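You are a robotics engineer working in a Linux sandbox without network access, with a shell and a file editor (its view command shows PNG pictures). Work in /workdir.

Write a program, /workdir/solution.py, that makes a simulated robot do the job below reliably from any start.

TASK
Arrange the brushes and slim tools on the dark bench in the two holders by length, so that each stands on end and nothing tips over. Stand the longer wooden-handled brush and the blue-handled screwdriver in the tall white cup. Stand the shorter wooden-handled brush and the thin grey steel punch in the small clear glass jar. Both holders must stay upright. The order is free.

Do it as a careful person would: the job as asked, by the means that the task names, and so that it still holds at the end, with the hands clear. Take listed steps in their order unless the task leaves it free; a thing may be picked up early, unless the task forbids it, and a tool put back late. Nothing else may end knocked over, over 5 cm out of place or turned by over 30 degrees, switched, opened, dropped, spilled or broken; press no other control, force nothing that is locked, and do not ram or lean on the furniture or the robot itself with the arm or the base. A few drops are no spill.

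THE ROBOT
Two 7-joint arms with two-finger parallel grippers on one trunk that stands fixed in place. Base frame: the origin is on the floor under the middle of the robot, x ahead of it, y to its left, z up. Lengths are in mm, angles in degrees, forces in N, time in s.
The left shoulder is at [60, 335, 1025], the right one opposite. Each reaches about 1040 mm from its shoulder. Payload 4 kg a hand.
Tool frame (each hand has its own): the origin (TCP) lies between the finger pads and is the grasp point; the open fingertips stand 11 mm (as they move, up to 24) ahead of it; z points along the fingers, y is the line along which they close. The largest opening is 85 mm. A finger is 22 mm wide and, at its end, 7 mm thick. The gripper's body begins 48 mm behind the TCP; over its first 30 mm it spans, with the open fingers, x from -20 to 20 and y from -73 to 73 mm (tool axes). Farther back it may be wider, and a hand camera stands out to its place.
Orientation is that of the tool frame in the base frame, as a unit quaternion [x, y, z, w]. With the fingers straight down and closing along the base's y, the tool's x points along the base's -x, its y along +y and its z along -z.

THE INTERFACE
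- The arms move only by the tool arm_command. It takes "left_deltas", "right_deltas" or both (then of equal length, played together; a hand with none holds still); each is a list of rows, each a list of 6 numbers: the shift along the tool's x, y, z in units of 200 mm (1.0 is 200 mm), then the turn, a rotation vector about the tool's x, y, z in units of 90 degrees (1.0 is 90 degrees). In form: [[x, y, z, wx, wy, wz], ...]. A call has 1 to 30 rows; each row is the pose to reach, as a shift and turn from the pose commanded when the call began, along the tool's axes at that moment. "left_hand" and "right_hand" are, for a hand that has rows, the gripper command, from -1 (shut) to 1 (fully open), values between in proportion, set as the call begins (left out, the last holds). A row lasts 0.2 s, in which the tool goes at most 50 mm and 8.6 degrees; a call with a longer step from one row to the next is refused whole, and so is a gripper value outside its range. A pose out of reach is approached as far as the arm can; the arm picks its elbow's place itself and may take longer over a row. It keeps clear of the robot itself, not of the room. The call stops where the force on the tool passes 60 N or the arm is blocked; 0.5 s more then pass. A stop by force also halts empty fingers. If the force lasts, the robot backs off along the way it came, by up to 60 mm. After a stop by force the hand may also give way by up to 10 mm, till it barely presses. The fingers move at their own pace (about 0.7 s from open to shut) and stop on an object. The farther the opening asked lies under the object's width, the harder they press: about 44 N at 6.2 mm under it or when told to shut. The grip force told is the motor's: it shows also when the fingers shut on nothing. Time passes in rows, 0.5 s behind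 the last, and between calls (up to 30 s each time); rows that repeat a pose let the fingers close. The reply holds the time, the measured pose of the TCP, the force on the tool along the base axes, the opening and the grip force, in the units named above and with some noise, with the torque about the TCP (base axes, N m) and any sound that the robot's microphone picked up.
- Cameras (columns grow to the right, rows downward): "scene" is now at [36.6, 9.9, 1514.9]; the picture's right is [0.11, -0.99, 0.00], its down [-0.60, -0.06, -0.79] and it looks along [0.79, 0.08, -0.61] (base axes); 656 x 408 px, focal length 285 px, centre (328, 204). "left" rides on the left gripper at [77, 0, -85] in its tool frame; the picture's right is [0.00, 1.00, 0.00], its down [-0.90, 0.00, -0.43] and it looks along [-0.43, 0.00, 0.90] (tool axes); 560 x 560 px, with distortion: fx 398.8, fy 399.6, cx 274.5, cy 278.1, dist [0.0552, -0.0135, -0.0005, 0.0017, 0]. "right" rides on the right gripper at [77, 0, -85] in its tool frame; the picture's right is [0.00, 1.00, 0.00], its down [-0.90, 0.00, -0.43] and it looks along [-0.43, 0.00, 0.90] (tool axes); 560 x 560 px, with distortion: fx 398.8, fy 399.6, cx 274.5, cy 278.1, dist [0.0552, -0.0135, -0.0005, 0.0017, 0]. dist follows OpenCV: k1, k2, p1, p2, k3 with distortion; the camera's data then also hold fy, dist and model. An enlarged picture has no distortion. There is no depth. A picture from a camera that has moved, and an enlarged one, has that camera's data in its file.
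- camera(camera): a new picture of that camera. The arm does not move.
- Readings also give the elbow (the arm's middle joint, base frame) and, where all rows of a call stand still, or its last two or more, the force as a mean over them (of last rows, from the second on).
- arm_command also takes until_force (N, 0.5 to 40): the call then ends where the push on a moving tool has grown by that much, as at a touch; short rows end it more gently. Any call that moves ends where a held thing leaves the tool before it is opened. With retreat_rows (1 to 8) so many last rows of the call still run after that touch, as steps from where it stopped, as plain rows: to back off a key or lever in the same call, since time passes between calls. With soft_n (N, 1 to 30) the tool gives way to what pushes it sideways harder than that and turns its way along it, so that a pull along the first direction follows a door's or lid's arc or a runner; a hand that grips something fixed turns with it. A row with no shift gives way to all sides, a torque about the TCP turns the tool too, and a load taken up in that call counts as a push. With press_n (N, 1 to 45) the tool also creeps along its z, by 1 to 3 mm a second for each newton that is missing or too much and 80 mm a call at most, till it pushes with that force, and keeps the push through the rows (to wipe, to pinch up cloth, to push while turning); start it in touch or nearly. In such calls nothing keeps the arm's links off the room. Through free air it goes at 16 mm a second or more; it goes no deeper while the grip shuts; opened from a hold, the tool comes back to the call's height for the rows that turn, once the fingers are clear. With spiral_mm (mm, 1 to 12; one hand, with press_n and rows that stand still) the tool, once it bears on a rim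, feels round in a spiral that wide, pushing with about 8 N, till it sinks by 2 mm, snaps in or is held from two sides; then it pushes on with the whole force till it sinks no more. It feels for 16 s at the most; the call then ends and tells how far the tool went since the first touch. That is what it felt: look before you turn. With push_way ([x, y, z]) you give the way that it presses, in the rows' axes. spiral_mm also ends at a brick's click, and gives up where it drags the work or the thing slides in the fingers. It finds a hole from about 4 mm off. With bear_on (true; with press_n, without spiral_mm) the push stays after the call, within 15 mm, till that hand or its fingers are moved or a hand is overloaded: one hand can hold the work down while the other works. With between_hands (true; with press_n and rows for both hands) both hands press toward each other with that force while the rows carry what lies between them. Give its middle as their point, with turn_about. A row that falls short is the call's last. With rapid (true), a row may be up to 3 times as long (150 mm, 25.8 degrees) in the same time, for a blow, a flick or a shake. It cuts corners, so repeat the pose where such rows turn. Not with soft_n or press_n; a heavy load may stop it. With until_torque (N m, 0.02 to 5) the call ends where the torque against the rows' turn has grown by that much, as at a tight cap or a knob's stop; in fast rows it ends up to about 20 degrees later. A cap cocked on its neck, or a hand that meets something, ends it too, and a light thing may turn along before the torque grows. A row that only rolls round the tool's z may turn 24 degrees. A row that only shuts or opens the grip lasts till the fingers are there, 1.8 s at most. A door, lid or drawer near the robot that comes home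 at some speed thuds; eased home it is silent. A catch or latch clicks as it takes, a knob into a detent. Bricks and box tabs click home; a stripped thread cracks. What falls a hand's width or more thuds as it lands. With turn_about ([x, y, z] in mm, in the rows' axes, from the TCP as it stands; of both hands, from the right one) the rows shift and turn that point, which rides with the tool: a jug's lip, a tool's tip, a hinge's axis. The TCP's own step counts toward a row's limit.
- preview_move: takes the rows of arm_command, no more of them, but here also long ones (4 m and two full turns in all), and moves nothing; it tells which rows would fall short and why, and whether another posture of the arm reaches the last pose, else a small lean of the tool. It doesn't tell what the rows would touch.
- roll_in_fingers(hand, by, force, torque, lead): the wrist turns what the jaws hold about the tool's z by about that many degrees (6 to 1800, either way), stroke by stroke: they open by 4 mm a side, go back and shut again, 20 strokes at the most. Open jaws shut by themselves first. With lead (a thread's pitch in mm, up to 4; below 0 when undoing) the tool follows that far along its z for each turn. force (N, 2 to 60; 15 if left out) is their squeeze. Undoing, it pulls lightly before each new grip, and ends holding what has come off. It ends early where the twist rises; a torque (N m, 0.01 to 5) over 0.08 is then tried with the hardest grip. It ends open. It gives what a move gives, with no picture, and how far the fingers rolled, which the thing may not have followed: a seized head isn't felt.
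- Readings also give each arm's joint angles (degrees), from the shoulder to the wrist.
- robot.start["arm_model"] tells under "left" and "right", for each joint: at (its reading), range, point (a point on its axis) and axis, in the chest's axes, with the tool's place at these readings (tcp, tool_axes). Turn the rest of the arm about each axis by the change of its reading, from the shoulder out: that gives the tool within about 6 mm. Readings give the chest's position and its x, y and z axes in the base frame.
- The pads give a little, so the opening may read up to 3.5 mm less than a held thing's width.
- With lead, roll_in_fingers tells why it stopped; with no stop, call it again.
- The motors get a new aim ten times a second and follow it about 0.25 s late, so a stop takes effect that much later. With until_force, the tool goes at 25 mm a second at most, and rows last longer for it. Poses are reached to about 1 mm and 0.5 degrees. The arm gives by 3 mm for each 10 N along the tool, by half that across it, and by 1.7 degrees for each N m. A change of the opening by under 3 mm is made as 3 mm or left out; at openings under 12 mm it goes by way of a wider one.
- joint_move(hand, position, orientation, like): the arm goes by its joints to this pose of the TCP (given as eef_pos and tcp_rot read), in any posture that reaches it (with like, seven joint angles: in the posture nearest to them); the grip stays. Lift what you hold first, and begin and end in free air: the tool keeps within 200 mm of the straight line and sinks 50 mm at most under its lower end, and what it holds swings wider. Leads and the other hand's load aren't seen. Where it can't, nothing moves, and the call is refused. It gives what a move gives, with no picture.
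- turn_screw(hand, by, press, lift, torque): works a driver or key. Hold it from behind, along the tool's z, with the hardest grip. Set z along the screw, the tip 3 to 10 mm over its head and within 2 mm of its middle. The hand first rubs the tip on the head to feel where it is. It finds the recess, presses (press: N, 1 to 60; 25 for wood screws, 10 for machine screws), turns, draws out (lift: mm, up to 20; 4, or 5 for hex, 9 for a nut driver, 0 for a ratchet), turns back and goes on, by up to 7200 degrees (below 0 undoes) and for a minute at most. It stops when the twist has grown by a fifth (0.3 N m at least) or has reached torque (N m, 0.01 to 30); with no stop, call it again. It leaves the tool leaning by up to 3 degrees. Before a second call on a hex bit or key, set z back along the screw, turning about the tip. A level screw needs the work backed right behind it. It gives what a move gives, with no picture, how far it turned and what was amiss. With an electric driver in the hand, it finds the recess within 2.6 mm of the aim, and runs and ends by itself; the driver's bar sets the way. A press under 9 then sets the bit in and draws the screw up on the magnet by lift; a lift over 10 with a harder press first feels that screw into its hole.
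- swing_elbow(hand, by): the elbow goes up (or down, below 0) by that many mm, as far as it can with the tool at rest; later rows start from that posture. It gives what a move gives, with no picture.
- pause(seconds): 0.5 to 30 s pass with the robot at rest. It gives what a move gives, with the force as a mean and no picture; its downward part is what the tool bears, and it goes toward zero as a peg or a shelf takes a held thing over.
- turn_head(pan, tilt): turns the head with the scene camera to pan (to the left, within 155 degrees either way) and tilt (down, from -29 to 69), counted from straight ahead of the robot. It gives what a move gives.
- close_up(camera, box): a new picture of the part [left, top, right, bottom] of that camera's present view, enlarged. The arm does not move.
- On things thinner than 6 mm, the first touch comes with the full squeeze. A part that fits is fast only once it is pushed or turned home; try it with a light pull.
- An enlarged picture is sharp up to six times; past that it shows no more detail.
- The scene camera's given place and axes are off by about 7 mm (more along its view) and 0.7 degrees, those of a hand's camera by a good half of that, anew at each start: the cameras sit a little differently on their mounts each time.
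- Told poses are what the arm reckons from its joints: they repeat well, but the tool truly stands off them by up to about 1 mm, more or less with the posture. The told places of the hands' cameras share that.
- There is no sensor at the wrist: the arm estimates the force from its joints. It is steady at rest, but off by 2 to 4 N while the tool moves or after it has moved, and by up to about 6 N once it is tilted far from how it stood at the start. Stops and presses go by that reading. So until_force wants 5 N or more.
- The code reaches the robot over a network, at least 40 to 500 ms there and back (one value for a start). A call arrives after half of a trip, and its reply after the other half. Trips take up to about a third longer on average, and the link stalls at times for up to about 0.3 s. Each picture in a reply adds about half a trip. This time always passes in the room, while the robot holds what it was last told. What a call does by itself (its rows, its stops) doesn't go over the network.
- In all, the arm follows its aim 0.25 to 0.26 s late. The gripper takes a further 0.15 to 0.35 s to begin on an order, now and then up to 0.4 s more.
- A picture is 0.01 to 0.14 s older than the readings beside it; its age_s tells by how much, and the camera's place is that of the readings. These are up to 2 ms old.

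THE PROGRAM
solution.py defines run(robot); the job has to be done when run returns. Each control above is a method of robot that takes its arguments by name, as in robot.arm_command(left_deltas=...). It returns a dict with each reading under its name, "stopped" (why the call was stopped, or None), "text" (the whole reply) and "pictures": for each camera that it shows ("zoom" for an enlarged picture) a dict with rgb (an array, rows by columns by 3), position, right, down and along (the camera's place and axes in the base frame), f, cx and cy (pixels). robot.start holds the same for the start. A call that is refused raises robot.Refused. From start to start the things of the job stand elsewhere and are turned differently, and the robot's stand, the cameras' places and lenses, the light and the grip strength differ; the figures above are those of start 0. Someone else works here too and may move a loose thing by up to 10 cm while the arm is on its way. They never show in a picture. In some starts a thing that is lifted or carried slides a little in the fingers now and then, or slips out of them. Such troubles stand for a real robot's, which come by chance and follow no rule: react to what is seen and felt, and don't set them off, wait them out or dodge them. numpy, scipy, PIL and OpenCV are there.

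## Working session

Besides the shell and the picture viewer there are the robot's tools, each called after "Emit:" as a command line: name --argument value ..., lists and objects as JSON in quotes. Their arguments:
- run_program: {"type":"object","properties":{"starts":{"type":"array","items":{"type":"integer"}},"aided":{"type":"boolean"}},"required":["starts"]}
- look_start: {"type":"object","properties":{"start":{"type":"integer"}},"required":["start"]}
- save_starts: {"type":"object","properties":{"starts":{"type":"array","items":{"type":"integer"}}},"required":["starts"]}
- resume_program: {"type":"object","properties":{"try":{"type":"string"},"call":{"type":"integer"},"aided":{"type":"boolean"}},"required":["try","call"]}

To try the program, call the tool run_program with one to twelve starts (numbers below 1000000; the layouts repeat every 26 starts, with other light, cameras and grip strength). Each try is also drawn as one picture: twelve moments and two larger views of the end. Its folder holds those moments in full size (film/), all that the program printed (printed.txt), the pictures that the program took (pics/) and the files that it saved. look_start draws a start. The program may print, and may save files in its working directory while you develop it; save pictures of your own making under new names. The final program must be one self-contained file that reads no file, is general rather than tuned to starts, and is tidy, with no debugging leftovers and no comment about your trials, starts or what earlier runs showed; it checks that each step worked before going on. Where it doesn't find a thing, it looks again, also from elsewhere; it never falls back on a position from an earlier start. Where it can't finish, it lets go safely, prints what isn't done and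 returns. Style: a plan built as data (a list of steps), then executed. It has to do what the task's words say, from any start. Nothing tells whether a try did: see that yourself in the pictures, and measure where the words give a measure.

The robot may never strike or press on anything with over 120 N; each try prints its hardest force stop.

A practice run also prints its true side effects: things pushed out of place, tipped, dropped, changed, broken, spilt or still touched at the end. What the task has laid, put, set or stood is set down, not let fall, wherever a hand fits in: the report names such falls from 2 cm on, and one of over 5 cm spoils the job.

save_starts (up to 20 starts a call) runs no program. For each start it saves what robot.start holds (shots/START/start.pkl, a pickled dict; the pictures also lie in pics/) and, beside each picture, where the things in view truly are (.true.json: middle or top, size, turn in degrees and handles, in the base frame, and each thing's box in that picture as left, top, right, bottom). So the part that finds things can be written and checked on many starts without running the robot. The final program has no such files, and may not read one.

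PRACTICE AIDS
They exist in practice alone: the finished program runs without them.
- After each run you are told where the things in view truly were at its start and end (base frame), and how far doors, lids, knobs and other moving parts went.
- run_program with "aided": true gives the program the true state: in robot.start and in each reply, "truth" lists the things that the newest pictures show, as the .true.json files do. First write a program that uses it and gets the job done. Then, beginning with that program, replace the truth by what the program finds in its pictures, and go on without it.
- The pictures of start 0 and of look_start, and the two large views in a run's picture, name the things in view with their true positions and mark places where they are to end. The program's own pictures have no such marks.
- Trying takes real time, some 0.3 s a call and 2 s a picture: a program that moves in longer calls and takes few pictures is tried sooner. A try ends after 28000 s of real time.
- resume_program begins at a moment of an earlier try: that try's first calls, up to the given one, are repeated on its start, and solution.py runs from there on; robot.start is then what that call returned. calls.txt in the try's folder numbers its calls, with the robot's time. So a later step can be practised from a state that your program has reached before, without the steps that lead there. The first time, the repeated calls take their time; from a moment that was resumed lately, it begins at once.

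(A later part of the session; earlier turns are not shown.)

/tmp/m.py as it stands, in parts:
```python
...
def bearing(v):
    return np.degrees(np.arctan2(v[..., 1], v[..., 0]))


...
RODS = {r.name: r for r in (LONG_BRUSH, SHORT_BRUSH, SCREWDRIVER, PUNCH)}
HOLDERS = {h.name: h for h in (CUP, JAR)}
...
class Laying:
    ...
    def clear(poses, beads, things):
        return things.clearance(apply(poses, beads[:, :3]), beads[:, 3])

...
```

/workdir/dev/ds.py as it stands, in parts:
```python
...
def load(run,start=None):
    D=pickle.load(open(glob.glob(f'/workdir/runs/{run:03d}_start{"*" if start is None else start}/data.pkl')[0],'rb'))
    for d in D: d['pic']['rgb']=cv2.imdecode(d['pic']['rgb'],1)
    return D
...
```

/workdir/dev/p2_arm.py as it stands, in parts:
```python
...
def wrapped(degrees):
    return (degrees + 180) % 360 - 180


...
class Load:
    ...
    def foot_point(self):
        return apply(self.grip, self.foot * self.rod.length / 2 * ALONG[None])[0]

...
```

```bash
cd /workdir/dev; cat p35_eyes.py
```

```text
# ---------------------------------------------------------------- seeing

class Bench:
    """The bench top: the evenly coloured patch round the middle of the head camera's picture."""
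    CELL, CORNER, CELLS = 8.0, np.array([0.0, -1200.0]), (200, 300)

    def __init__(self, view):
        points = self.CORNER + self.CELL * np.moveaxis(np.indices(self.CELLS), 0, -1)
        pixels = view.project(lifted(points, BENCH))
        colours = view.sample(cv2.medianBlur(view.colours, 3), pixels)
        central = np.all(np.abs(pixels - view.centre) < [60, 25], -1)
        even = np.all(np.abs(colours - np.median(colours[central], 0)) < [0.4, 0.06, 0.09], -1)
        even = cv2.morphologyEx(even.astype(np.uint8), cv2.MORPH_OPEN, np.ones((7, 7)))
        patches = cv2.connectedComponents(cv2.dilate(even, np.ones((17, 17))))[1]
        patch = (even > 0) & (patches == np.argmax(np.bincount(patches[central], even[central], 1)))
        self.bare = self.CELL * cv2.distanceTransform(patch.astype(np.uint8), cv2.DIST_L2, 3)
        middle, size, angle = cv2.minAreaRect(points[patch].astype(np.float32))
        self.middle, self.half = np.array(middle), np.sort(size) / 2
        self.axes = heading(angle + 90.0 * np.argsort(size))[:, :2]
        self.axes *= np.sign(self.axes[0] @ self.middle)

    def is_likely(self):
        return 200 < self.half[0] < 450

    def inset(self, points):
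        """How far points lie within the edges."""
        return (self.half - np.abs((points[..., :2] - self.middle) @ self.axes.T)).min(-1)

    def to_wall(self, points):
        return self.half[0] + 50 - (points[..., :2] - self.middle) @ self.axes[0]

    def is_bare(self, points):
        cells = np.clip((points[..., :2] - self.CORNER) / self.CELL, 0, np.subtract(self.CELLS, 1)).astype(int)
        return self.bare[cells[..., 0], cells[..., 1]] > 40

    def spots(self, step, inset):
        """Points (x, y) in reach of an arm, at most a step apart and this far within the edges."""
        lines = [np.linspace(-half, half, 2 + int(2 * half / step)) for half in self.half - inset]
        points = self.middle + np.stack(np.meshgrid(*lines), -1).reshape(-1, 2) @ self.axes
        return points[np.min([np.linalg.norm(points - s[:2], axis=1) for s in SHOULDER.values()], 0) < 1050]


class Eyes:
    """Takes pictures and enters what they show into the world."""
    TILE = np.array([240, 150])
    NEEDED = {CUP.name: 0.42, JAR.name: 0.28}  # quality of a match from near; for the other things it is 0.4

    def __init__(self, robot, world, arms):
        self.robot, self.world, self.tool_in_camera, self.mounts = robot, world, {}, {}
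        bench = Bench(View(robot.start["pictures"]["scene"]))
        world.bench = bench if bench.is_likely() else None
        for arm in arms:
            picture = robot.start["pictures"][arm.hand]
            self.tool_in_camera[arm.hand] = np.linalg.inv(camera_pose(picture)) @ arm.pose
            self.mounts[arm.hand] = match_mount(View(picture), arm.pose, arm.width)

    def picture(self, camera):
        return self.robot.camera(camera=camera)["pictures"][camera]

    def find_bench(self):
        """Measure the bench top, if need be with the head turned. Gives the picture that shows it."""
        for pan in (0, 25, -25, 0):
            picture = self.picture("scene")
            bench = Bench(View(picture))
            if bench.is_likely():
                self.world.bench = bench
                return picture
            self.robot.turn_head(pan=pan, tilt=45)
        raise Lost("the bench is not to be seen")

    def survey(self, wanted):
        """Scan enlarged pictures of the whole bench from the head camera."""
        wide, spots = self.find_bench(), self.world.bench.spots(4, 0)
        pixels = View(wide).project(np.vstack([lifted(spots, BENCH), lifted(spots, CUP.top)]))
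        last = np.array(wide["rgb"].shape[1::-1]) - self.TILE
        low, high = (np.clip(corner, 0, last).astype(int) for corner in (pixels.min(0), pixels.max(0) - self.TILE))
        corners = itertools.product(*(np.unique([*range(a, b, size), b]) for a, b, size in zip(low, high, self.TILE)))
        tiles = [self.robot.close_up(camera="scene", box=np.r_[corner, corner + self.TILE].tolist())["pictures"]["zoom"]
                 for corner in corners]
        return self.scan(View(mosaic(tiles)), spots, wanted, anywhere=True)

    def through(self, arm, follow=True):
        """A view from a hand with its fingers and load hidden; with follow, the load's place is measured first."""
        picture = self.picture(arm.hand)
        tool = camera_pose(picture) @ self.tool_in_camera[arm.hand]
        if self.mounts[arm.hand][0] < 0.5 and arm.width > FULL_OPENING - 5:
            again = match_mount(View(picture), tool, arm.width)
            self.mounts[arm.hand] = max(self.mounts[arm.hand], again, key=lambda fit: fit[0])
        view = View(picture, tool[:3, :3] @ self.mounts[arm.hand][1])
        hide_fingers(view, tool, arm.width)
        if arm.load and follow:
            quality, grip = match_held(view, tool, arm.load)
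            if quality < 0.35:
                raise Trouble(f"the {arm.load.rod.name} does not sit in the fingers as it should")
            arm.load = replace(arm.load, grip=grip)
        if arm.load:
            view.hide_thing(arm.load.rod, tool @ arm.load.grip, 2.5)
        return view

    def look(self, arm, wanted, anywhere=False):
        """Scan a picture from a hand. Tells whether the wanted thing is in it."""
        view, spots = self.through(arm), self.world.bench.spots(2, -30)
        rays = lifted(spots, BENCH) - view.origin
        distance = np.linalg.norm(rays, axis=1)
        spots = spots[(distance < 750) & (rays @ view.axes[2] > 0.7 * distance)]
        return self.scan(view, spots, wanted, anywhere, arm.load and arm.load.rod)

    def scan(self, view, spots, wanted, anywhere, held=None):
        """Match one thing after the other, each near its last place, and hide it from the matches that follow."""
        world, found = self.world, False
        for name, thing in THINGS.items():
            if thing is held or (name in world.inside and thing is not wanted):
                continue
            last, area = world.places.get(name), spots
            if last is not None and not (anywhere and thing is wanted):
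                area = spots[np.linalg.norm(spots - last[:2, 3], axis=1) < 170]
            if name in HOLDERS:
                quality, T = match_holder(view, thing, area)
            else:
                quality, T = match_lying(view, thing, area, last)
            sharp = T is not None and np.linalg.norm(T[:3, 3] - view.origin) < 560
            in_view = 0 if T is None else view.sees(apply(T, thing.corners)).mean()
            if quality < self.NEEDED.get(name, 0.4) * (1 if sharp else 0.75) + 0.15 * (1 - in_view):
                T = None if thing is wanted else last
            elif thing is wanted or last is None or (sharp and in_view > 0.85):
                world.put(name, T, SHARP if sharp else VAGUE)
                found |= thing is wanted
                if sharp and thing is wanted and name in HOLDERS:
                    self.see_contents(copy(view), thing)
            if T is not None:
                view.hide_thing(thing, T, 2)
                for rod in world.contents(name):
                    view.hide_thing(RODS[rod], world.places[rod], world.doubt[rod] + 3)
        return found

    def see_contents(self, view, holder):
        """Measure how the things stand in a holder, unless that is known."""
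        world, T = self.world, self.world.places[holder.name]
        if holder is CUP:
            view.hide(view.covered(apply(T, holder.corners)) - view.covered(apply(T, holder.rim)))
        for name in world.contents(holder.name):
            if not world.is_sharp(name):
                quality, standing_pose = match_standing(view, RODS[name], holder, T[:3, 3])
                if quality > 0.3:
                    world.places[name], world.doubt[name] = standing_pose, SHARP
            if world.is_sharp(name):
                view.hide_thing(RODS[name], world.places[name], 1)

    def may_be_there(self, view, holder):
        """False if enough of the holder's place is in view and its outline is not."""
        spots = grid(self.world.places[holder.name][:3, 3], 4, 1)
        points, directions, weights = holder_outline(view, holder, spots)
        return (np.average(view.sees(points), weights=weights) < 0.1
                or view.match(0, points, directions, weights, least=0.08).max() > 0.17)
```

```bash
cd /workdir/dev; cat p5_run.py
```

```text
# ---------------------------------------------------------------- moving

PARKED = np.array([[swing, 6, 0, 76, 0, 98, 0] for swing in (-85.0, -65.0, -45.0, -25.0)])  # an arm out to its side


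class Arm:
    """One arm: its latest readings, what it holds, and checked moves."""

    def __init__(self, robot, hand, world):
        self.robot, self.hand, self.world = robot, hand, world
        self.load, self.trail = None, []
        self.read(robot.start)

    def read(self, reply, aim=None):
        self.pose = pose(Rotation.from_quat(reply[f"{self.hand}_tcp_rot"]).as_matrix(), reply[f"{self.hand}_eef_pos"])
        self.aim = aim if aim is not None and not reply["stopped"] and apart(self.pose, aim) < 10 else self.pose
        self.joints = np.array(reply[f"{self.hand}_joint angles"])
        self.width = reply[f"{self.hand}_width"]
        if self.load and self.width < 0.5 * self.load.width:
            load, self.load = self.load, None
            self.world.let_go(load, self.pose, VAGUE)
            raise Trouble(f"the {load.rod.name} slipped out of the fingers")
        return reply["stopped"]

    def call(self, control, aim, **arguments):
        try:
            reply = getattr(self.robot, control)(**arguments)
        except self.robot.Refused as refusal:
            raise Trouble(f"{control} was refused: {refusal}") from None
        return self.read(reply, aim)

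    def set_opening(self, opening):
        if abs(opening - self.width) > 1:
            command = float(np.clip(2 * opening / FULL_OPENING - 1, -1, 1))
            self.call("arm_command", self.aim, **{f"{self.hand}_deltas": [[0.0] * 6] * 3, f"{self.hand}_hand": command})

    def grasp(self, load):
        """Shut the fingers and check by their opening that they hold this load or its twin."""
        opening, twin = self.width, load.twin()
        self.set_opening(0)
        if abs(twin.width - self.width) < abs(load.width - self.width) - 0.3:
            load = twin
        if not load.width - 3.5 < self.width < load.width + 2:
            self.set_opening(opening)
            self.world.doubt[load.rod.name] = VAGUE
            raise Trouble(f"the fingers missed the {load.rod.name}")
        self.load = load
        del self.world.places[load.rod.name], self.world.doubt[load.rod.name]

    def release(self, extra, way_out):
        """Open the fingers by a little and take them away."""
        load, self.load, self.trail = self.load, None, [way_out]
        self.world.let_go(load, self.pose, LOOSE)
        self.set_opening(load.width + extra)
        self.line(way_out, 8)

    def move(self, target, step=25.0, touch=None):
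        """Go straight to a pose, by this many mm a row; with touch, stop at that force. Tells if it was stopped."""
        for _ in range(8):
            shift, spin = gap(self.aim, target)
            count = int(max(np.linalg.norm(shift) / step, np.linalg.norm(spin) / min(5.0, step))) + 1
            shares = np.minimum(np.arange(1, count + 2) / count, 1)[:30, None]
            rows = np.hstack([shares * shift / 200, shares * spin / 90]).tolist()
            guard = {"until_force": touch} if touch else {}
            aim = between(self.aim, target, count + 1)[min(count, 30)]
            stopped = self.call("arm_command", aim, **{f"{self.hand}_deltas": rows}, **guard)
            if stopped or count <= 30:
                return stopped
        return None

    def line(self, target, step=25.0, touch=None):
        """Go straight to a pose that has to be reached."""
        for _ in range(2):
            stopped = self.move(target, step, touch)
            if stopped:
                raise Trouble(f"the {self.hand} hand was stopped: {stopped}")
            if apart(self.pose, target) < 3:
                self.trail.append(target)
                return
        raise Trouble(f"the {self.hand} hand fell short of its aim")

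    def touch_down(self, target):
        """Lower the load till it bears, which has to happen about at this pose."""
        touched = self.move(shifted(target, 5 * UP), 3, touch=8) or self.move(shifted(target, -16 * UP), 0.8, touch=5)
        if not touched or self.pose[2, 3] > target[2, 3] + 12:
            raise Trouble(f"the {self.load.rod.name} did not come to rest at the expected height")

    def withdraw(self):
        """Go back up the way that the hand has come down."""
        while self.trail:
            T = self.trail[-1]
            if T[2, 3] > self.pose[2, 3] - 3 and apart(self.pose, T) > 3:
                self.move(T, 8)
            self.trail.pop()

    def travel(self, target, joints):
        """Go by the joints, clear of all things, to a pose in the given posture."""
        if apart(self.pose, target) < 1.5:
            return
        problem = self.hand, self.joints, joints, hand_beads(self.width, self.load), self.world
        corners = route(*problem, 30, 0.15) or route(*problem, 12, 0.02)
        if not corners:
            raise Trouble(f"there is no free way for the {self.hand} arm")
        stations, last, self.trail = [], self.joints, []
        for corner in corners:
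            count = int(np.max(np.abs(corner - last) / [35, 25, 50, 30, 50, 40, 70])) + 1
            stations += list(np.linspace(last, corner, count + 1)[1:])
            last = corner
        for i, station in enumerate(stations):
            T = target if i == len(stations) - 1 else forward(self.hand, station)[0]
            stopped = self.call("joint_move", T, hand=self.hand, position=T[:3, 3].tolist(), like=station.tolist(),
                                orientation=Rotation.from_matrix(T[:3, :3]).as_quat().tolist())
            if stopped:
                self.trail = [shifted(self.pose, 60 * UP)]
                raise Trouble(f"the {self.hand} arm was stopped: {stopped}")
        if apart(self.pose, target) > 8:
            raise Trouble(f"the {self.hand} arm did not arrive")
        self.trail = [target]

    def park(self):
        joints = PARKED[np.argmax(arm_room(self.hand, PARKED, hand_beads(FULL_OPENING), self.world).min(-1) > 40)]
        T = forward(self.hand, joints)[0]
        if apart(self.pose, T) > 30:
            self.travel(T, joints)


# ---------------------------------------------------------------- the job

PATIENCE = 8  # setbacks with one thing after which it is given up


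@dataclass
class Step:
    action: str
    things: tuple = ()

    def __str__(self):
        return " ".join([self.action, *(f"'{thing.name}'" for thing in self.things)])


class Job:
    """Builds the list of steps that remain to be done, and carries them out."""

    def __init__(self, robot):
        self.world = World()
        self.arms = {hand: Arm(robot, hand, self.world) for hand in HANDS}
        self.eyes = Eyes(robot, self.world, self.arms.values())
        self.setbacks = Counter()                         # by the name of the thing
        self.tried = {name: Counter() for name in RODS}   # kinds of grip
        self.costs = {}                                   # of the styles of grip for the rod last fetched
        self.chances = 0                                  # insertions that may still be tried with the present grip
        self.doubted = None                               # the place at which a holder last seemed to be missing

    def plan(self):
        def postponement(task):
            return sum(self.setbacks[rod.name] for rod, holder in TASKS if holder is task[1]) // 3

        arm = self.carrier()
        tasks = sorted((task for task in TASKS if task[0].name not in self.world.inside), key=postponement)
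        tasks = [task for task in tasks if all(self.setbacks[thing.name] < PATIENCE for thing in task)]
        steps = [Step("withdraw")] if self.world.places else [Step("survey")]
        if arm:
            task = next((task for task in tasks if task[0] is arm.load.rod), None)
            if task and self.chances:
                steps += [Step("insert", task), Step("confirm", task[1:])]
                tasks = [other for other in tasks if other is not task]
            else:
                steps += [Step("lay", (arm.load.rod,))]
        holders = [(holder,) for holder in HOLDERS.values() if self.setbacks[holder.name] < PATIENCE]
        steps += [Step("locate", holder) for holder in holders]
        for task in tasks:
            steps += [Step("locate", task[:1]), Step("fetch", task), Step("insert", task), Step("confirm", task[1:])]
        return steps + [Step("confirm", holder) for holder in holders] + [Step("park")]

    def execute(self):
        """Carry out the plan; after a step that did not work, plan again from the state that it left."""
        steps = self.plan()
        while steps and self.setbacks.total() < 5 * PATIENCE:
            step = steps.pop(0)
            try:
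                getattr(self, step.action)(*step.things)
            except Trouble as trouble:
                print(f"{step}: {trouble}")
                self.setbacks[step.things[0].name if step.things else step.action] += trouble.weight
                steps = self.plan()

    def carrier(self):
        return next((arm for arm in self.arms.values() if arm.load), None)

    def withdraw(self):
        for arm in self.arms.values():
            arm.withdraw()

    def park(self, but=None):
        for arm in self.arms.values():
            if arm is not but:
                arm.park()

    def survey(self, wanted=None):
        self.park()
        return self.eyes.survey(wanted)

    def visit(self, target, size, stances, count, near=None):
        """Bring a hand's camera to so many different views of a target; yields the arm at each."""
        arms = [self.carrier()] if self.carrier() else self.arms.values()
        looks = [(*look, arm) for arm in arms for look in
                 plan_looks(arm.hand, target, size, self.world, arm.joints if near is None else near, arm.load, stances)]
        for _ in range(count):
            if not looks:
                return
            _, T, joints, arm = min(looks, key=lambda look: look[0])
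            eye = (T @ CAMERA_IN_TOOL)[:3, 3]
            looks = [look for look in looks if np.linalg.norm((look[1] @ CAMERA_IN_TOOL)[:3, 3] - eye) > 110]
            self.park(but=arm)
            arm.travel(T, joints)
            if not arm.load:
                arm.set_opening(FULL_OPENING)
            yield arm

    def look_at(self, thing, stances=FROM_ABOVE, near=None):
        """Look at a thing's place till it and what stands in it are seen from near. Tells if the thing was."""
        world, seen = self.world, False
        if thing.name in world.places:
            height, size = (thing.height, thing.radius) if thing.name in HOLDERS else (0, 40)
            for arm in self.visit(lifted(world.places[thing.name][:2, 3], BENCH + height), size, stances, 3, near):
                seen |= self.eyes.look(arm, thing) and world.is_sharp(thing.name)
                if seen and world.is_sharp(*world.contents(thing.name)):
                    break
        return seen

    def search(self, thing):
        """Look for a thing where it was, then with the head camera, then from the hands all over the bench."""
        if self.look_at(thing) or (self.survey(thing) and self.look_at(thing)):
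            return True
        spots, last = self.world.bench.spots(320, 130), self.world.places.get(thing.name, self.world.places.get(CUP.name))
        for spot in spots if last is None else sorted(spots, key=lambda spot: np.linalg.norm(spot - last[:2, 3])):
            if any(self.eyes.look(arm, thing, anywhere=True) for arm in self.visit(lifted(spot, BENCH), 40, FROM_AFAR, 1)):
                if self.look_at(thing):
                    return True
        return False

    def locate(self, thing):
        """Make sure of a thing's place, and of what stands in it."""
        world = self.world
        if world.is_sharp(thing.name, *world.contents(thing.name)):
            return
        if not self.search(thing):
            raise Lost(f"the {thing.name} is not to be found")
        for name in world.contents(thing.name):
            if not world.is_sharp(name) and self.search(RODS[name]):
                raise Trouble(f"the {name} is not in the {thing.name}")

    def confirm(self, holder):
        """See afresh that a holder stands upright with all that was put into it."""
        self.world.doubt.update(dict.fromkeys(self.world.contents(holder.name), LOOSE))
        self.locate(holder)

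    def fetch(self, rod, holder):
        """Take a thing so that it can be stood in the holder; if it lies badly for that, first lay it elsewhere."""
        for _ in range(3):
            lying, tried = self.world.places[rod.name], self.tried[rod.name]
            self.costs = {style: cost + 0.6 * tried[style.kind()]
                          for style, cost in insertion_costs(rod, lying, holder, self.world).items()}
            grip = plan_direct(rod, lying, self.costs, self.world) or plan_relay(rod, lying, self.costs, self.world, tried)
            if not grip:
                break
            self.take(grip)
            if not grip.style.middle:
                self.chances = 3
                return
            self.lay(rod)
            self.locate(rod)
        self.world.doubt[rod.name] = self.world.doubt[holder.name] = LOOSE
        raise Trouble(f"no grip on the {rod.name} serves to stand it in the {holder.name}")

    def aim_anew(self, arm, grip):
        rod = grip.load.rod
        if not self.eyes.look(arm, rod):
            self.world.doubt[rod.name] = VAGUE
            raise Trouble(f"the {rod.name} is not where it was")
        better = plan_grip(rod, self.world.places[rod.name], grip.style, self.world, arm.joints)
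        if not better or apart(better.at, grip.at) > 25:
            raise Trouble(f"the {rod.name} does not lie as the grip was planned")
        return better

    def take(self, grip):
        rod, arm, self.chances = grip.load.rod, self.arms[grip.style.hand], 0
        self.tried[rod.name][grip.style.kind()] += 1
        self.park(but=arm)
        arm.travel(grip.high, grip.joints)
        arm.set_opening(FULL_OPENING)
        grip = self.aim_anew(arm, grip)
        arm.set_opening(grip.opening)
        for _ in range(3):
            arm.line(grip.near)
            grip = self.aim_anew(arm, grip)
            if apart(arm.pose, grip.near) < 4:
                break
        arm.line(shifted(grip.at, 6 * UP), 5, touch=9)
        if rod is PUNCH:  # so thin that the fingertips have to feel for the bench
            arm.move(shifted(grip.at, -8 * UP), 0.7, touch=5)
        else:
            arm.move(grip.at, 2, touch=9)
        arm.grasp(grip.load)
        arm.line(grip.near, 10)
        arm.line(grip.high)
        self.eyes.through(arm)

    def lay(self, rod):
        arm = self.carrier()
        laying = plan_laying(arm.hand, arm.load, self.world, self.costs, arm.pose @ arm.load.grip)
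        if not laying:
            raise Trouble(f"there is no room to lay the {rod.name} down")
        arm.travel(laying.high, laying.joints)
        arm.line(shifted(laying.at, 20 * UP), 5, touch=9)
        arm.touch_down(laying.at)
        arm.release(16, laying.high)

    def way_in(self, arm, holder):
        way = plan_insertion(arm.hand, arm.load, holder, self.world, arm.joints)
        if not way:
            self.chances = 0
            raise Trouble(f"the {arm.load.rod.name} cannot be stood in the {holder.name} from this grip")
        return way

    def check_holder(self, view, holder):
        """Stop if the holder seems to be gone, unless a fresh look has already cleared that doubt."""
        place = self.world.places[holder.name]
        if (self.doubted is None or apart(self.doubted, place) > 5) and not self.eyes.may_be_there(view, holder):
            self.doubted = place
            raise Trouble(f"the {holder.name} seems to have moved")

    def insert(self, rod, holder):
        arm, self.chances = self.carrier(), self.chances - 1
        if not self.look_at(holder, PAST_A_LOAD, self.way_in(arm, holder).joints):
            self.world.doubt[holder.name], self.chances = VAGUE, 0
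            raise Trouble(f"the {holder.name} is not where it was")
        for _ in range(3):
            way, foot = self.way_in(arm, holder), arm.load.foot_point()
            arm.travel(way.approach, way.joints)
            view = self.eyes.through(arm)
            if np.linalg.norm(arm.load.foot_point() - foot) < 3:
                break
        else:
            raise Trouble(f"the {rod.name} does not keep still in the fingers")
        self.check_holder(view, holder)
        arm.line(way.hover, 15)
        arm.line(between(way.hover, way.deep, 3)[1], 4, touch=8)
        self.check_holder(self.eyes.through(arm, follow=False), holder)
        arm.line(way.deep, 4, touch=8)
        arm.touch_down(way.rest)
        arm.release(10, way.away)
        self.doubted = None

    def give_up_load(self):
        """Lower what a hand still holds till it bears, and let go of it there."""
        arm = self.carrier()
        if arm:
            above = arm.pose
            if arm.move(shifted(above, (BENCH - above[2, 3]) * UP), 4, touch=6):
                arm.release(16, above)

    def report(self):
        world = self.world
        open_points = [f"the {rod.name} was not seen to stand in the {holder.name}" for rod, holder in TASKS
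                       if world.inside.get(rod.name) != holder.name or not world.is_sharp(rod.name, holder.name)]
        print("Not done: " + "; ".join(open_points) if open_points else "Done: all four stand in their holders.")


def run(robot):
    job = Job(robot)
    try:
        job.execute()
        job.give_up_load()
    except Trouble as trouble:
        print(trouble)
    job.report()
```

```bash
cd /workdir; cat dev/aided_eyes.py | head -60; cat dev/ds.py; ls runs; ls runs/010_start0 | head -30; head -30 runs/010_start0/calls.txt; ls runs/010_start0/pics | head; cat dev/mock.py
```

```text
import pickle
DATA = []
LOG = []
NAMES={'paste brush':'short brush','brass brush':'long brush','pin punch':'punch','screwdriver':'screwdriver','catch jar':'jar','condensate cup':'cup'}
def TRACE(arm, control, arguments, reply, aim):
    h = arm.hand
    extra = [l for l in reply['text'].split('\n') if not l.startswith(('t:', 'left_', 'right_', 'chest', 'head', 'left joints', 'right joints'))]
    like = arguments.get('like')
    LOG.append(f"{reply['t']} {control} {h} {reply[h+'_eef_pos']} e{(reply[h+'_eef_pos']-aim[:3,3]).round(1)} q{reply[h+'_joint angles']} " + (f"dq{np.abs(np.array(like)-reply[h+'_joint angles']).max():.0f} " if like else '') + f"ez{reply[h+'_elbow'][2]:.0f} w{reply[h+'_width']} gf{reply[h+'_gripper_force']} F{reply[h+'_wrist_force']} {extra or ''}")
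def SAVE():
    for d in DATA: d['pic'] = dict(d['pic'], rgb=cv2.imencode('.png', d['pic']['rgb'])[1])
    pickle.dump(DATA, open('data.pkl', 'wb'))
    open('trace.txt', 'w').write('\n'.join(LOG) + '\n')
class Eyes:
    def __init__(self, robot, arms, world):
        self.robot, self.arms, self.world = robot, arms, world
    def shot(self, camera, kind, name, box=None, **more):
        r = self.robot.close_up(camera=camera, box=box) if box else self.robot.camera(camera=camera)
        truth = {NAMES[t['name']]: t for t in r['truth'] if t['name'] in NAMES}
        DATA.append(dict(kind=kind, name=name, camera=camera, pic=r['pictures']['zoom' if box else camera], truth=truth,
                         poses={h: a.pose for h, a in self.arms.items()}, widths={h: a.width for h, a in self.arms.items()},
                         joints={h: a.joints for h, a in self.arms.items()}, places=dict(self.world.places), inside=dict(self.world.inside), **more))
        LOG.append(f'--- picture {len(DATA)-1} {kind} {name}')
        return truth
    def put(self, n, t):
        if n in self.world.inside: return
        self.world.places[n] = pose(None, [*t['centre'][:2], BENCH]) if n in HOLDERS else RODS[n].lying(*t['centre'][:2], t['yaw'])
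        if n in RODS and t['tilt'] > 45 and len(RODS[n].rolls) > 1: self.world.places[n] = RODS[n].lying(*t['centre'][:2], t['yaw'], 90 if t['tilt'] < 135 else 180)
        self.world.doubt[n] = 2
    def survey(self):
        truth = self.shot('scene', 'wide', None)
        for n, t in truth.items(): self.put(n, t); print('   survey', n, t['centre'], t['yaw'], t['tilt'], t['foot_top_z'])
        pic = DATA[-1]['pic']
        for t in truth.values():
            d = np.array(t['centre']) - pic['position']; u = np.array([pic['cx'], pic['cy']]) + pic['f'] * np.array([d @ pic['right'], d @ pic['down']]) / (d @ pic['along'])
            t['box'] = [*(u - 20), *(u + 20)]
        boxes = np.array([t['box'] for t in truth.values() if 'box' in t])
        lo, hi = boxes[:, :2].min(0) - 15, boxes[:, 2:].max(0) + 15
        if len(self.world.inside) < 4:
            for x in range(int(lo[0]), int(hi[0]), 190):
                x = int(np.clip(x, 0, 656 - 240)); y = int(np.clip((lo[1] + hi[1]) / 2 - 75, 0, 408 - 150))
                self.shot('scene', 'tile', None, [x, y, x + 240, y + 150])
        else:
            for n in HOLDERS:
                b = truth[n]['box']; x, y = int((b[0] + b[2]) / 2), int((b[1] + b[3]) / 2)
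                self.shot('scene', 'end', n, [x - 64, y - 50, x + 64, y + 30])
    def find_holder(self, holder, arm):
        truth = self.shot(arm.hand, 'holder', holder.name, load=arm.load and (arm.load.rod.name, arm.load.grip, arm.load.foot))
        if arm.load: self.report(arm.load, arm, 'look', truth)
        for n in HOLDERS:
            if n in truth: self.put(n, truth[n])
        for n, h in self.world.inside.items():
            if h == holder.name and n in truth:
                print('   in holder', n, truth[n]['centre'], truth[n]['yaw'], truth[n]['tilt'], truth[n]['foot_top_z'], 'expected', self.world.places[n][:3, 3].round())
        return True
    def find_lying(self, rod, arm):
        truth = self.shot(arm.hand, 'lying', rod.name)
        if rod.name not in truth: raise Trouble('not seen')
        self.put(rod.name, truth[rod.name])
import pickle,cv2,glob,numpy as np
from PIL import Image
def load(run,start=None):
    D=pickle.load(open(glob.glob(f'/workdir/runs/{run:03d}_start{"*" if start is None else start}/data.pkl')[0],'rb'))
    for d in D: d['pic']['rgb']=cv2.imdecode(d['pic']['rgb'],1)
    return D
def sheet(ims,cols,path='/workdir/v/a.png',h=400):
    ims=[cv2.resize(i,(int(i.shape[1]*h/i.shape[0]),h),interpolation=cv2.INTER_AREA) for i in ims]
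    rows=[np.hstack(ims[i:i+cols]) for i in range(0,len(ims),cols)]; W=max(r.shape[1] for r in rows)
    Image.fromarray(np.vstack([np.pad(r,((0,0),(0,W-r.shape[1]),(0,0))) for r in rows])).save(path)
002_start4
003_start4
004_start4
005_start1
006_start1
007_start1
008_start1
009_start1
010_start0
010_start10
010_start11
010_start4
010_start7
010_start8
calls.txt
data.pkl
film
film.png
pics
printed.txt
solution.py
trace.txt
1 3.8 s joint_move
2 7.7 s joint_move
3 11.6 s joint_move
4 14.4 s joint_move
5 17.3 s joint_move
6 20.2 s joint_move
7 23.0 s joint_move
8 23.4 s camera
9 24.0 s close_up
10 24.6 s close_up
11 26.3 s arm_command
12 28.9 s joint_move
13 31.5 s joint_move
14 34.8 s joint_move
15 35.1 s camera
16 38.7 s arm_command
17 40.4 s joint_move
18 43.0 s joint_move
19 45.6 s joint_move
20 47.0 s joint_move
21 47.4 s camera
22 49.6 s arm_command
23 51.5 s arm_command
24 51.9 s camera
25 54.6 s arm_command
26 56.3 s arm_command
27 56.8 s camera
28 58.9 s arm_command
29 59.3 s camera
30 61.3 s arm_command
000_left.json
000_left.png
000_right.json
000_right.png
000_scene.json
000_scene.png
011_scene.json
011_scene.png
012_zoom.json
012_zoom.png
"""Kinematic mock of robot and eyes: tests planner + job logic offline."""
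import sys,json,time,pickle,io,contextlib; sys.path.insert(0,'/tmp')
import m
from m import *
NAMES={'paste brush':'short brush','brass brush':'long brush','pin punch':'punch','screwdriver':'screwdriver','catch jar':'jar','condensate cup':'cup'}
def truth_of(s):
    P={}
    for c in ['scene','left','right']:
        for t in json.load(open(f'/workdir/shots/{s}/pics/000_{c}.true.json'))['things']:
            n=NAMES[t['name']]
            P[n]=pose(None,[*t['centre'][:2],BENCH]) if n in HOLDERS else RODS[n].lying([*t['centre'][:2],t['yaw'],0])
    return P
class Robot:
    class Refused(Exception): pass
    def __init__(s,start,P):
        s.start=start; s.P=P; s.q={h:np.array(start[h+'_joint angles'],float) for h in HANDS}; s.w={h:85. for h in HANDS}; s.t=0; s.job=None; s.held={}; s.worst=(99,'')
        s.aim={h:forward(h,s.q[h])[0] for h in HANDS}
    def reply(s,stopped=None):
        r={'stopped':stopped}
        for h in HANDS:
            T=s.aim[h]; r[h+'_eef_pos']=T[:3,3]; r[h+'_tcp_rot']=Rotation.from_matrix(T[:3,:3]).as_quat(); r[h+'_joint angles']=s.q[h]; r[h+'_width']=s.w[h]
        return r
    def ik(s,h,T,like):
        q,st,e,w=postures(h,T); d=np.where(np.isfinite(st)&(World().room(*link_beads(h,e,w))>0),np.abs(q-like).sum(-1),np.inf)
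        return q[np.argmin(d)] if np.isfinite(d.min()) else None
    def joint_move(s,hand,position,orientation,like):
        s.aim[hand]=pose(Rotation.from_quat(orientation).as_matrix(),position); s.t+=1.5+np.abs(np.array(like)-s.q[hand]).max()/25; s.q[hand]=np.array(like); return s.reply()
    def arm_command(s,until_force=None,**k):
        h='left' if 'left_deltas' in k else 'right'; arm=s.job.arms[h]; T0=s.aim[h]; s.t+=1+.2*len(k[h+'_deltas'])
        if h+'_hand' in k:
            s.w[h]=(k[h+'_hand']+1)*42.5
            if s.w[h]==0: s.w[h]=s.pending.width; s.held[h]=s.pending; del s.P[s.pending.rod.name]
            elif h in s.held:
                L=s.held.pop(h); s.P[L.rod.name]=s.job.world.places[L.rod.name]
        for r in k[h+'_deltas']:
            T=T0@pose(Rotation.from_rotvec(np.array(r[3:])*90,degrees=True).as_matrix(),np.array(r[:3])*200)
            q=s.ik(h,T,s.q[h])
            if q is None or np.abs(q-s.q[h]).max()>60: print('   MOCK unreachable',h,T[:3,3].round(),None if q is None else (q-s.q[h]).round()); return s.reply()
            s.aim[h],s.q[h]=T,q
            if until_force:
                if arm.load:
                    X=apply(T@arm.load.grip,arm.load.rod.corners); low=X[:,2].min()-(4.3 if np.ptp(X[:,2])>60 else 0)
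                else: b=finger_beads(s.w[h]); low=(apply(T,b[:,:3])[:,2]-b[:,3]).min()
                if low<BENCH-.5: return s.reply('touch')
        return s.reply()
class MockEyes:
    def __init__(s,robot,world,arms): s.r,s.world=robot,world; world.bench=robot.bench; s.rng=np.random.default_rng(0)
    def survey(s,wanted):
        for n,T in s.r.P.items():
            if n not in s.world.places or THINGS[n] is wanted: s.world.put(n,shifted(T,lifted(s.rng.normal(0,7,2))),VAGUE)
        return True
    def through(s,arm,follow=True): s.r.t+=1
    def may_be_there(s,v,h): return True
    def look(s,arm,wanted,anywhere=False):
        C=np.linalg.inv(arm.pose@CAMERA_IN_TOOL); found=False; s.r.t+=4
        for n,T in s.r.P.items():
            if n in s.world.inside: continue
            p=apply(C@T,THINGS[n].corners); vis=(np.abs(p[:,:2]).max(1)<.68*p[:,2]).mean()
            if (vis>.85 and np.linalg.norm(p.mean(0))<560) or (THINGS[n] is wanted and vis>.4):
                s.world.put(n,T,SHARP)
                if THINGS[n] is wanted:
                    found=True
                    for c in s.world.contents(n): s.world.doubt[c]=SHARP
        return found
m.Eyes=MockEyes
def go(start,P,bench):
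    r=Robot(start,dict(P)); r.bench=bench; job=r.job=Job(r); ev=[]; t0=time.time()
    g0=Arm.grasp
    def grasp(a,load): r.pending=load; g0(a,load)
    for a in job.arms.values(): a.grasp=lambda l,a=a: grasp(a,l)
    tk=job.take
    def take(g): ev.append(f"{g.load.rod.name[:5]}:{g.style.hand[0]}{g.style.foot:+d}/{g.style.tilt}/{g.style.skew:.0f}{'M' if g.style.middle else ''} c{g.cost:.1f}"); tk(g)
    job.take=take
    wi=job.way_in
    def way_in(a,h):
        w=wi(a,h); job.slack=w.slack; return w
    job.way_in=way_in
    ins=job.insert
    def insert(rod,h): ins(rod,h); ev[-1]+=f' s{job.slack:.0f}'
    job.insert=insert
    job.execute(); job.report(); print('   ',' | '.join(ev),f'sim {r.t:.0f}s cpu {time.time()-t0:.0f}s',flush=True)
def random_layout(bench,rng):
    """Things anywhere on the left 950 mm of the bench."""
    ax=bench.axes[1]*np.sign(bench.axes[1][1]); corner=bench.middle+ax*bench.half[1]
    while True:
        w=World()
        for n,(a,b) in {'cup':(250,800),'jar':(80,620),'long brush':(450,1000),'screwdriver':(220,820),'short brush':(100,480),'punch':(70,330)}.items():
            for _ in range(200):
                xy=corner-ax*rng.uniform(a,b)+bench.axes[0]*rng.uniform(-250,230 if n in HOLDERS or n=='long brush' else 130)
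                T=pose(None,[*xy,BENCH]) if n in HOLDERS else RODS[n].lying([*xy,rng.uniform(0,360),0])
                pts=apply(T,THINGS[n].corners if n in HOLDERS else RODS[n].skin)
                if bench.inset(pts).min()>15 and w.clearance(pts,0)>30 and min(np.linalg.norm(xy-s[:2]) for s in SHOULDER.values())<940 and not any(np.linalg.norm(xy-w.places[h][:2,3])<70 for h in HOLDERS if h in w.places): w.places[n]=T; break
        if len(w.places)==6: return w.places
if __name__=='__main__':
    for a in map(int,sys.argv[1:]):
        s=a%13; start=pickle.load(open(f'/workdir/shots/{s}/start.pkl','rb')); bench=Bench(View(start['pictures']['scene']))
        P=truth_of(s)
        if a>=13 or len(P)<6:
            R=random_layout(bench,np.random.default_rng(a))
            if a<13: print('incomplete truth',set(R)-set(P))
            P=R if a>=13 else {**R,**P}
        # the start picture has the arms and other things in it: rebuild the bare map
        pts=bench.CORNER+bench.CELL*np.moveaxis(np.indices(bench.CELLS),0,-1); bench.bare=np.minimum(bench.inset(pts),World(P).clearance(lifted(pts,BENCH+10)[...,None,:],0))
        print('---',a); go(start,P,bench)
```

```bash
cd /workdir/dev; cat > p6_dev.py <<'EOF'


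# ================================================================ DEV ONLY
import pickle, time, traceback, builtins
NAMES = {'paste brush': 'short brush', 'brass brush': 'long brush', 'pin punch': 'punch', 'screwdriver': 'screwdriver', 'catch jar': 'jar', 'condensate cup': 'cup'}
LOG, REPLIES, TRUTH, STATE = [], [], {}, {'n': 0, 't': 0, 'pic': ''}
def log(text): LOG.append(text)
def print(*a):
    log('!!! ' + ' '.join(map(str, a))); builtins.print(f"[{STATE['n']} t{STATE['t']:.0f}]", *a)
def packed(reply):
    r = dict(reply)
    r['pictures'] = {k: dict(p, rgb=cv2.imencode('.png', p['rgb'])[1]) for k, p in reply.get('pictures', {}).items()}
    return r
class Proxy:
    def __init__(self, robot):
        self.robot, self.Refused, self.start = robot, robot.Refused, robot.start
        REPLIES.append(('start', {}, packed(robot.start))); self.note(robot.start)
    def note(self, reply):
        if 'truth' in reply and reply.get('pictures'):
            TRUTH.clear(); TRUTH.update({NAMES[t['name']]: t for t in reply['truth'] if t['name'] in NAMES})
    def __getattr__(self, control):
        def call(**k):
            STATE['n'] += 1
            try:
                reply = getattr(self.robot, control)(**k)
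            except self.Refused as e:
                REPLIES.append((control, k, str(e))); log(f"{STATE['n']} {control} REFUSED {e}"); raise
            REPLIES.append((control, k, packed(reply))); self.note(reply)
            STATE['t'] = reply.get('t', STATE['t'])
            h = k.get('hand') or ('left' if 'left_deltas' in k else 'right' if 'right_deltas' in k else None)
            if h:
                extra = [l for l in reply['text'].split('\n') if l and not l.startswith(('t:', 'left_', 'right_', 'chest', 'head', 'left joints', 'right joints'))]
                dq = f" dq{np.abs(np.array(k['like']) - reply[h + '_joint angles']).max():.0f}" if 'like' in k else f" rows{len(k[h + '_deltas'])}" if h + '_deltas' in k else ''
                log(f"{STATE['n']} t{reply['t']} {control[:5]} {h[0]} {np.array(reply[h + '_eef_pos']).tolist()} q{np.round(reply[h + '_joint angles']).astype(int).tolist()}{dq} w{reply[h + '_width']} F{np.array(reply[h + '_wrist_force']).tolist()} {extra or ''}")
            else:
                log(f"{STATE['n']} --- {control} {k}")
            return reply
        return call
def off(name, T):
    t = TRUTH.get(name)
    if T is None: return 'none'
    s = f"{T[:3, 3].round(1).tolist()}"
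    if name in RODS: s += f" yaw{bearing(T[:3, 0]):.0f} el{np.degrees(np.arcsin(T[2, 0])):.0f} up{T[2, 2]:.1f}"
    if t:
        d = T[:3, 3] - t['centre']
        s += f" ERR{d[:2 if name in HOLDERS else 3].round(1).tolist()}" + (f" dyaw{wrapped(bearing(T[:3, 0]) - t['yaw']):.1f} tilt{t['tilt']}" if name in RODS else '')
    return s
def wrap(owner, name, after):
    f = owner[name] if isinstance(owner, dict) else getattr(owner, name)
    def g(*a, **k):
        t0 = time.process_time(); r = f(*a, **k); after(r, time.process_time() - t0, *a, **k); return r
    owner.__setitem__(name, g) if isinstance(owner, dict) else setattr(owner, name, g)
G = globals()
wrap(G, 'match_holder', lambda r, dt, v, h, s: r[0] > .15 and log(f"      {h.name} q{r[0]:.2f} {off(h.name, r[1])} {dt:.1f}s"))
wrap(G, 'match_lying', lambda r, dt, v, h, *a: r[0] > .15 and log(f"      {h.name} q{r[0]:.2f} {off(h.name, r[1])} {dt:.1f}s"))
wrap(G, 'match_standing', lambda r, dt, v, h, *a: log(f"      standing {h.name} q{r[0]:.2f} {off(h.name, r[1])} {dt:.1f}s"))
wrap(G, 'match_held', lambda r, dt, v, tool, load: log(f"      held {load.rod.name} q{r[0]:.2f} {off(load.rod.name, tool @ r[1])} foot moved {(replace(load, grip=r[1]).foot_point() - load.foot_point()).round(1).tolist()} {dt:.1f}s"))
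wrap(G, 'match_mount', lambda r, dt, *a: log(f"      mount q{r[0]:.2f} {r[1].round(1)}"))
wrap(G, 'plan_insertion', lambda r, dt, hand, load, holder, world, near=None, thorough=True: thorough and log(f"      insertion {r and (round(r.cost, 2), round(r.slack, 1))} {dt:.1f}s"))
wrap(Eyes, 'may_be_there', lambda r, dt, *a: log(f"      may_be_there {r}"))
for _name in 'withdraw survey locate confirm fetch insert lay take search'.split():
    def _w(_name=_name, f=getattr(Job, _name)):
        def g(self, *a):
            log(f"== {_name} " + ' '.join(getattr(x, 'name', None) or f"{getattr(x, 'style', x)} cost {getattr(x, 'cost', 0):.1f}" for x in a)); return f(self, *a)
        setattr(Job, _name, g)
    _w()
_run = run
def run(robot):
    t0 = time.process_time()
    try:
        _run(Proxy(robot))
    except Exception:
        log(traceback.format_exc()); builtins.print(traceback.format_exc())
    builtins.print('cpu', round(time.process_time() - t0), 'calls', STATE['n'], 'sim', STATE['t'])
    open('trace.txt', 'w').write('\n'.join(LOG) + '\n')
    pickle.dump(REPLIES, open('replies.pkl', 'wb'))
EOF
cat > build.sh <<'EOF'
cd /workdir/dev
P="p1_shapes.py p2_arm.py p4_plan.py p3_vision.py p35_eyes.py p5_run.py"
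cat $P > /tmp/m.py; cat $P p6_dev.py > /tmp/md.py
case $1 in
dev) cp /tmp/md.py ../solution.py;;
final) cp /tmp/m.py ../solution.py;;
esac
EOF
cp ../solution.py ../dev_old/solution_aided.py; sh build.sh dev; cd ..; python -c "import solution"
```

```text
(no output)
```

Emit:
run_program --starts '[1]' --aided true

```text
start 1: the program ran to its end; ended at 515 s after 200 calls; force stops 0; side effects: none; picture: runs/011_start1/film.png
truly, at the start (base frame, mm): paste brush middle [506.0, 182.0, 872.0], turned 52.0 degrees; catch jar middle [768.0, -40.0, 905.0], turned 105.0 degrees; pin punch middle [784.0, 448.0, 865.0], turned 21.0 degrees; brass brush middle [535.0, -380.0, 875.0], turned 72.0 degrees; condensate cup middle [840.0, -198.0, 935.0], turned 173.0 degrees; screwdriver middle [548.0, -231.0, 872.0], turned 0.0 degrees
truly, at the end (base frame, mm): paste brush middle [769.0, -39.0, 929.0], turned -91.0 degrees; catch jar middle [768.0, -40.0, 905.0], turned 104.0 degrees; pin punch middle [766.0, -56.0, 934.0], turned 88.0 degrees; brass brush middle [867.0, -210.0, 960.0], turned 153.0 degrees; condensate cup middle [840.0, -198.0, 935.0], turned 173.0 degrees; screwdriver middle [821.0, -214.0, 954.0], turned 32.0 degrees
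[33 t71] fetch 'short brush' 'jar': the short brush does not lie as the grip was planned
[200 t515] Done: all four stand in their holders.
cpu 58 calls 200 sim 514.6
```

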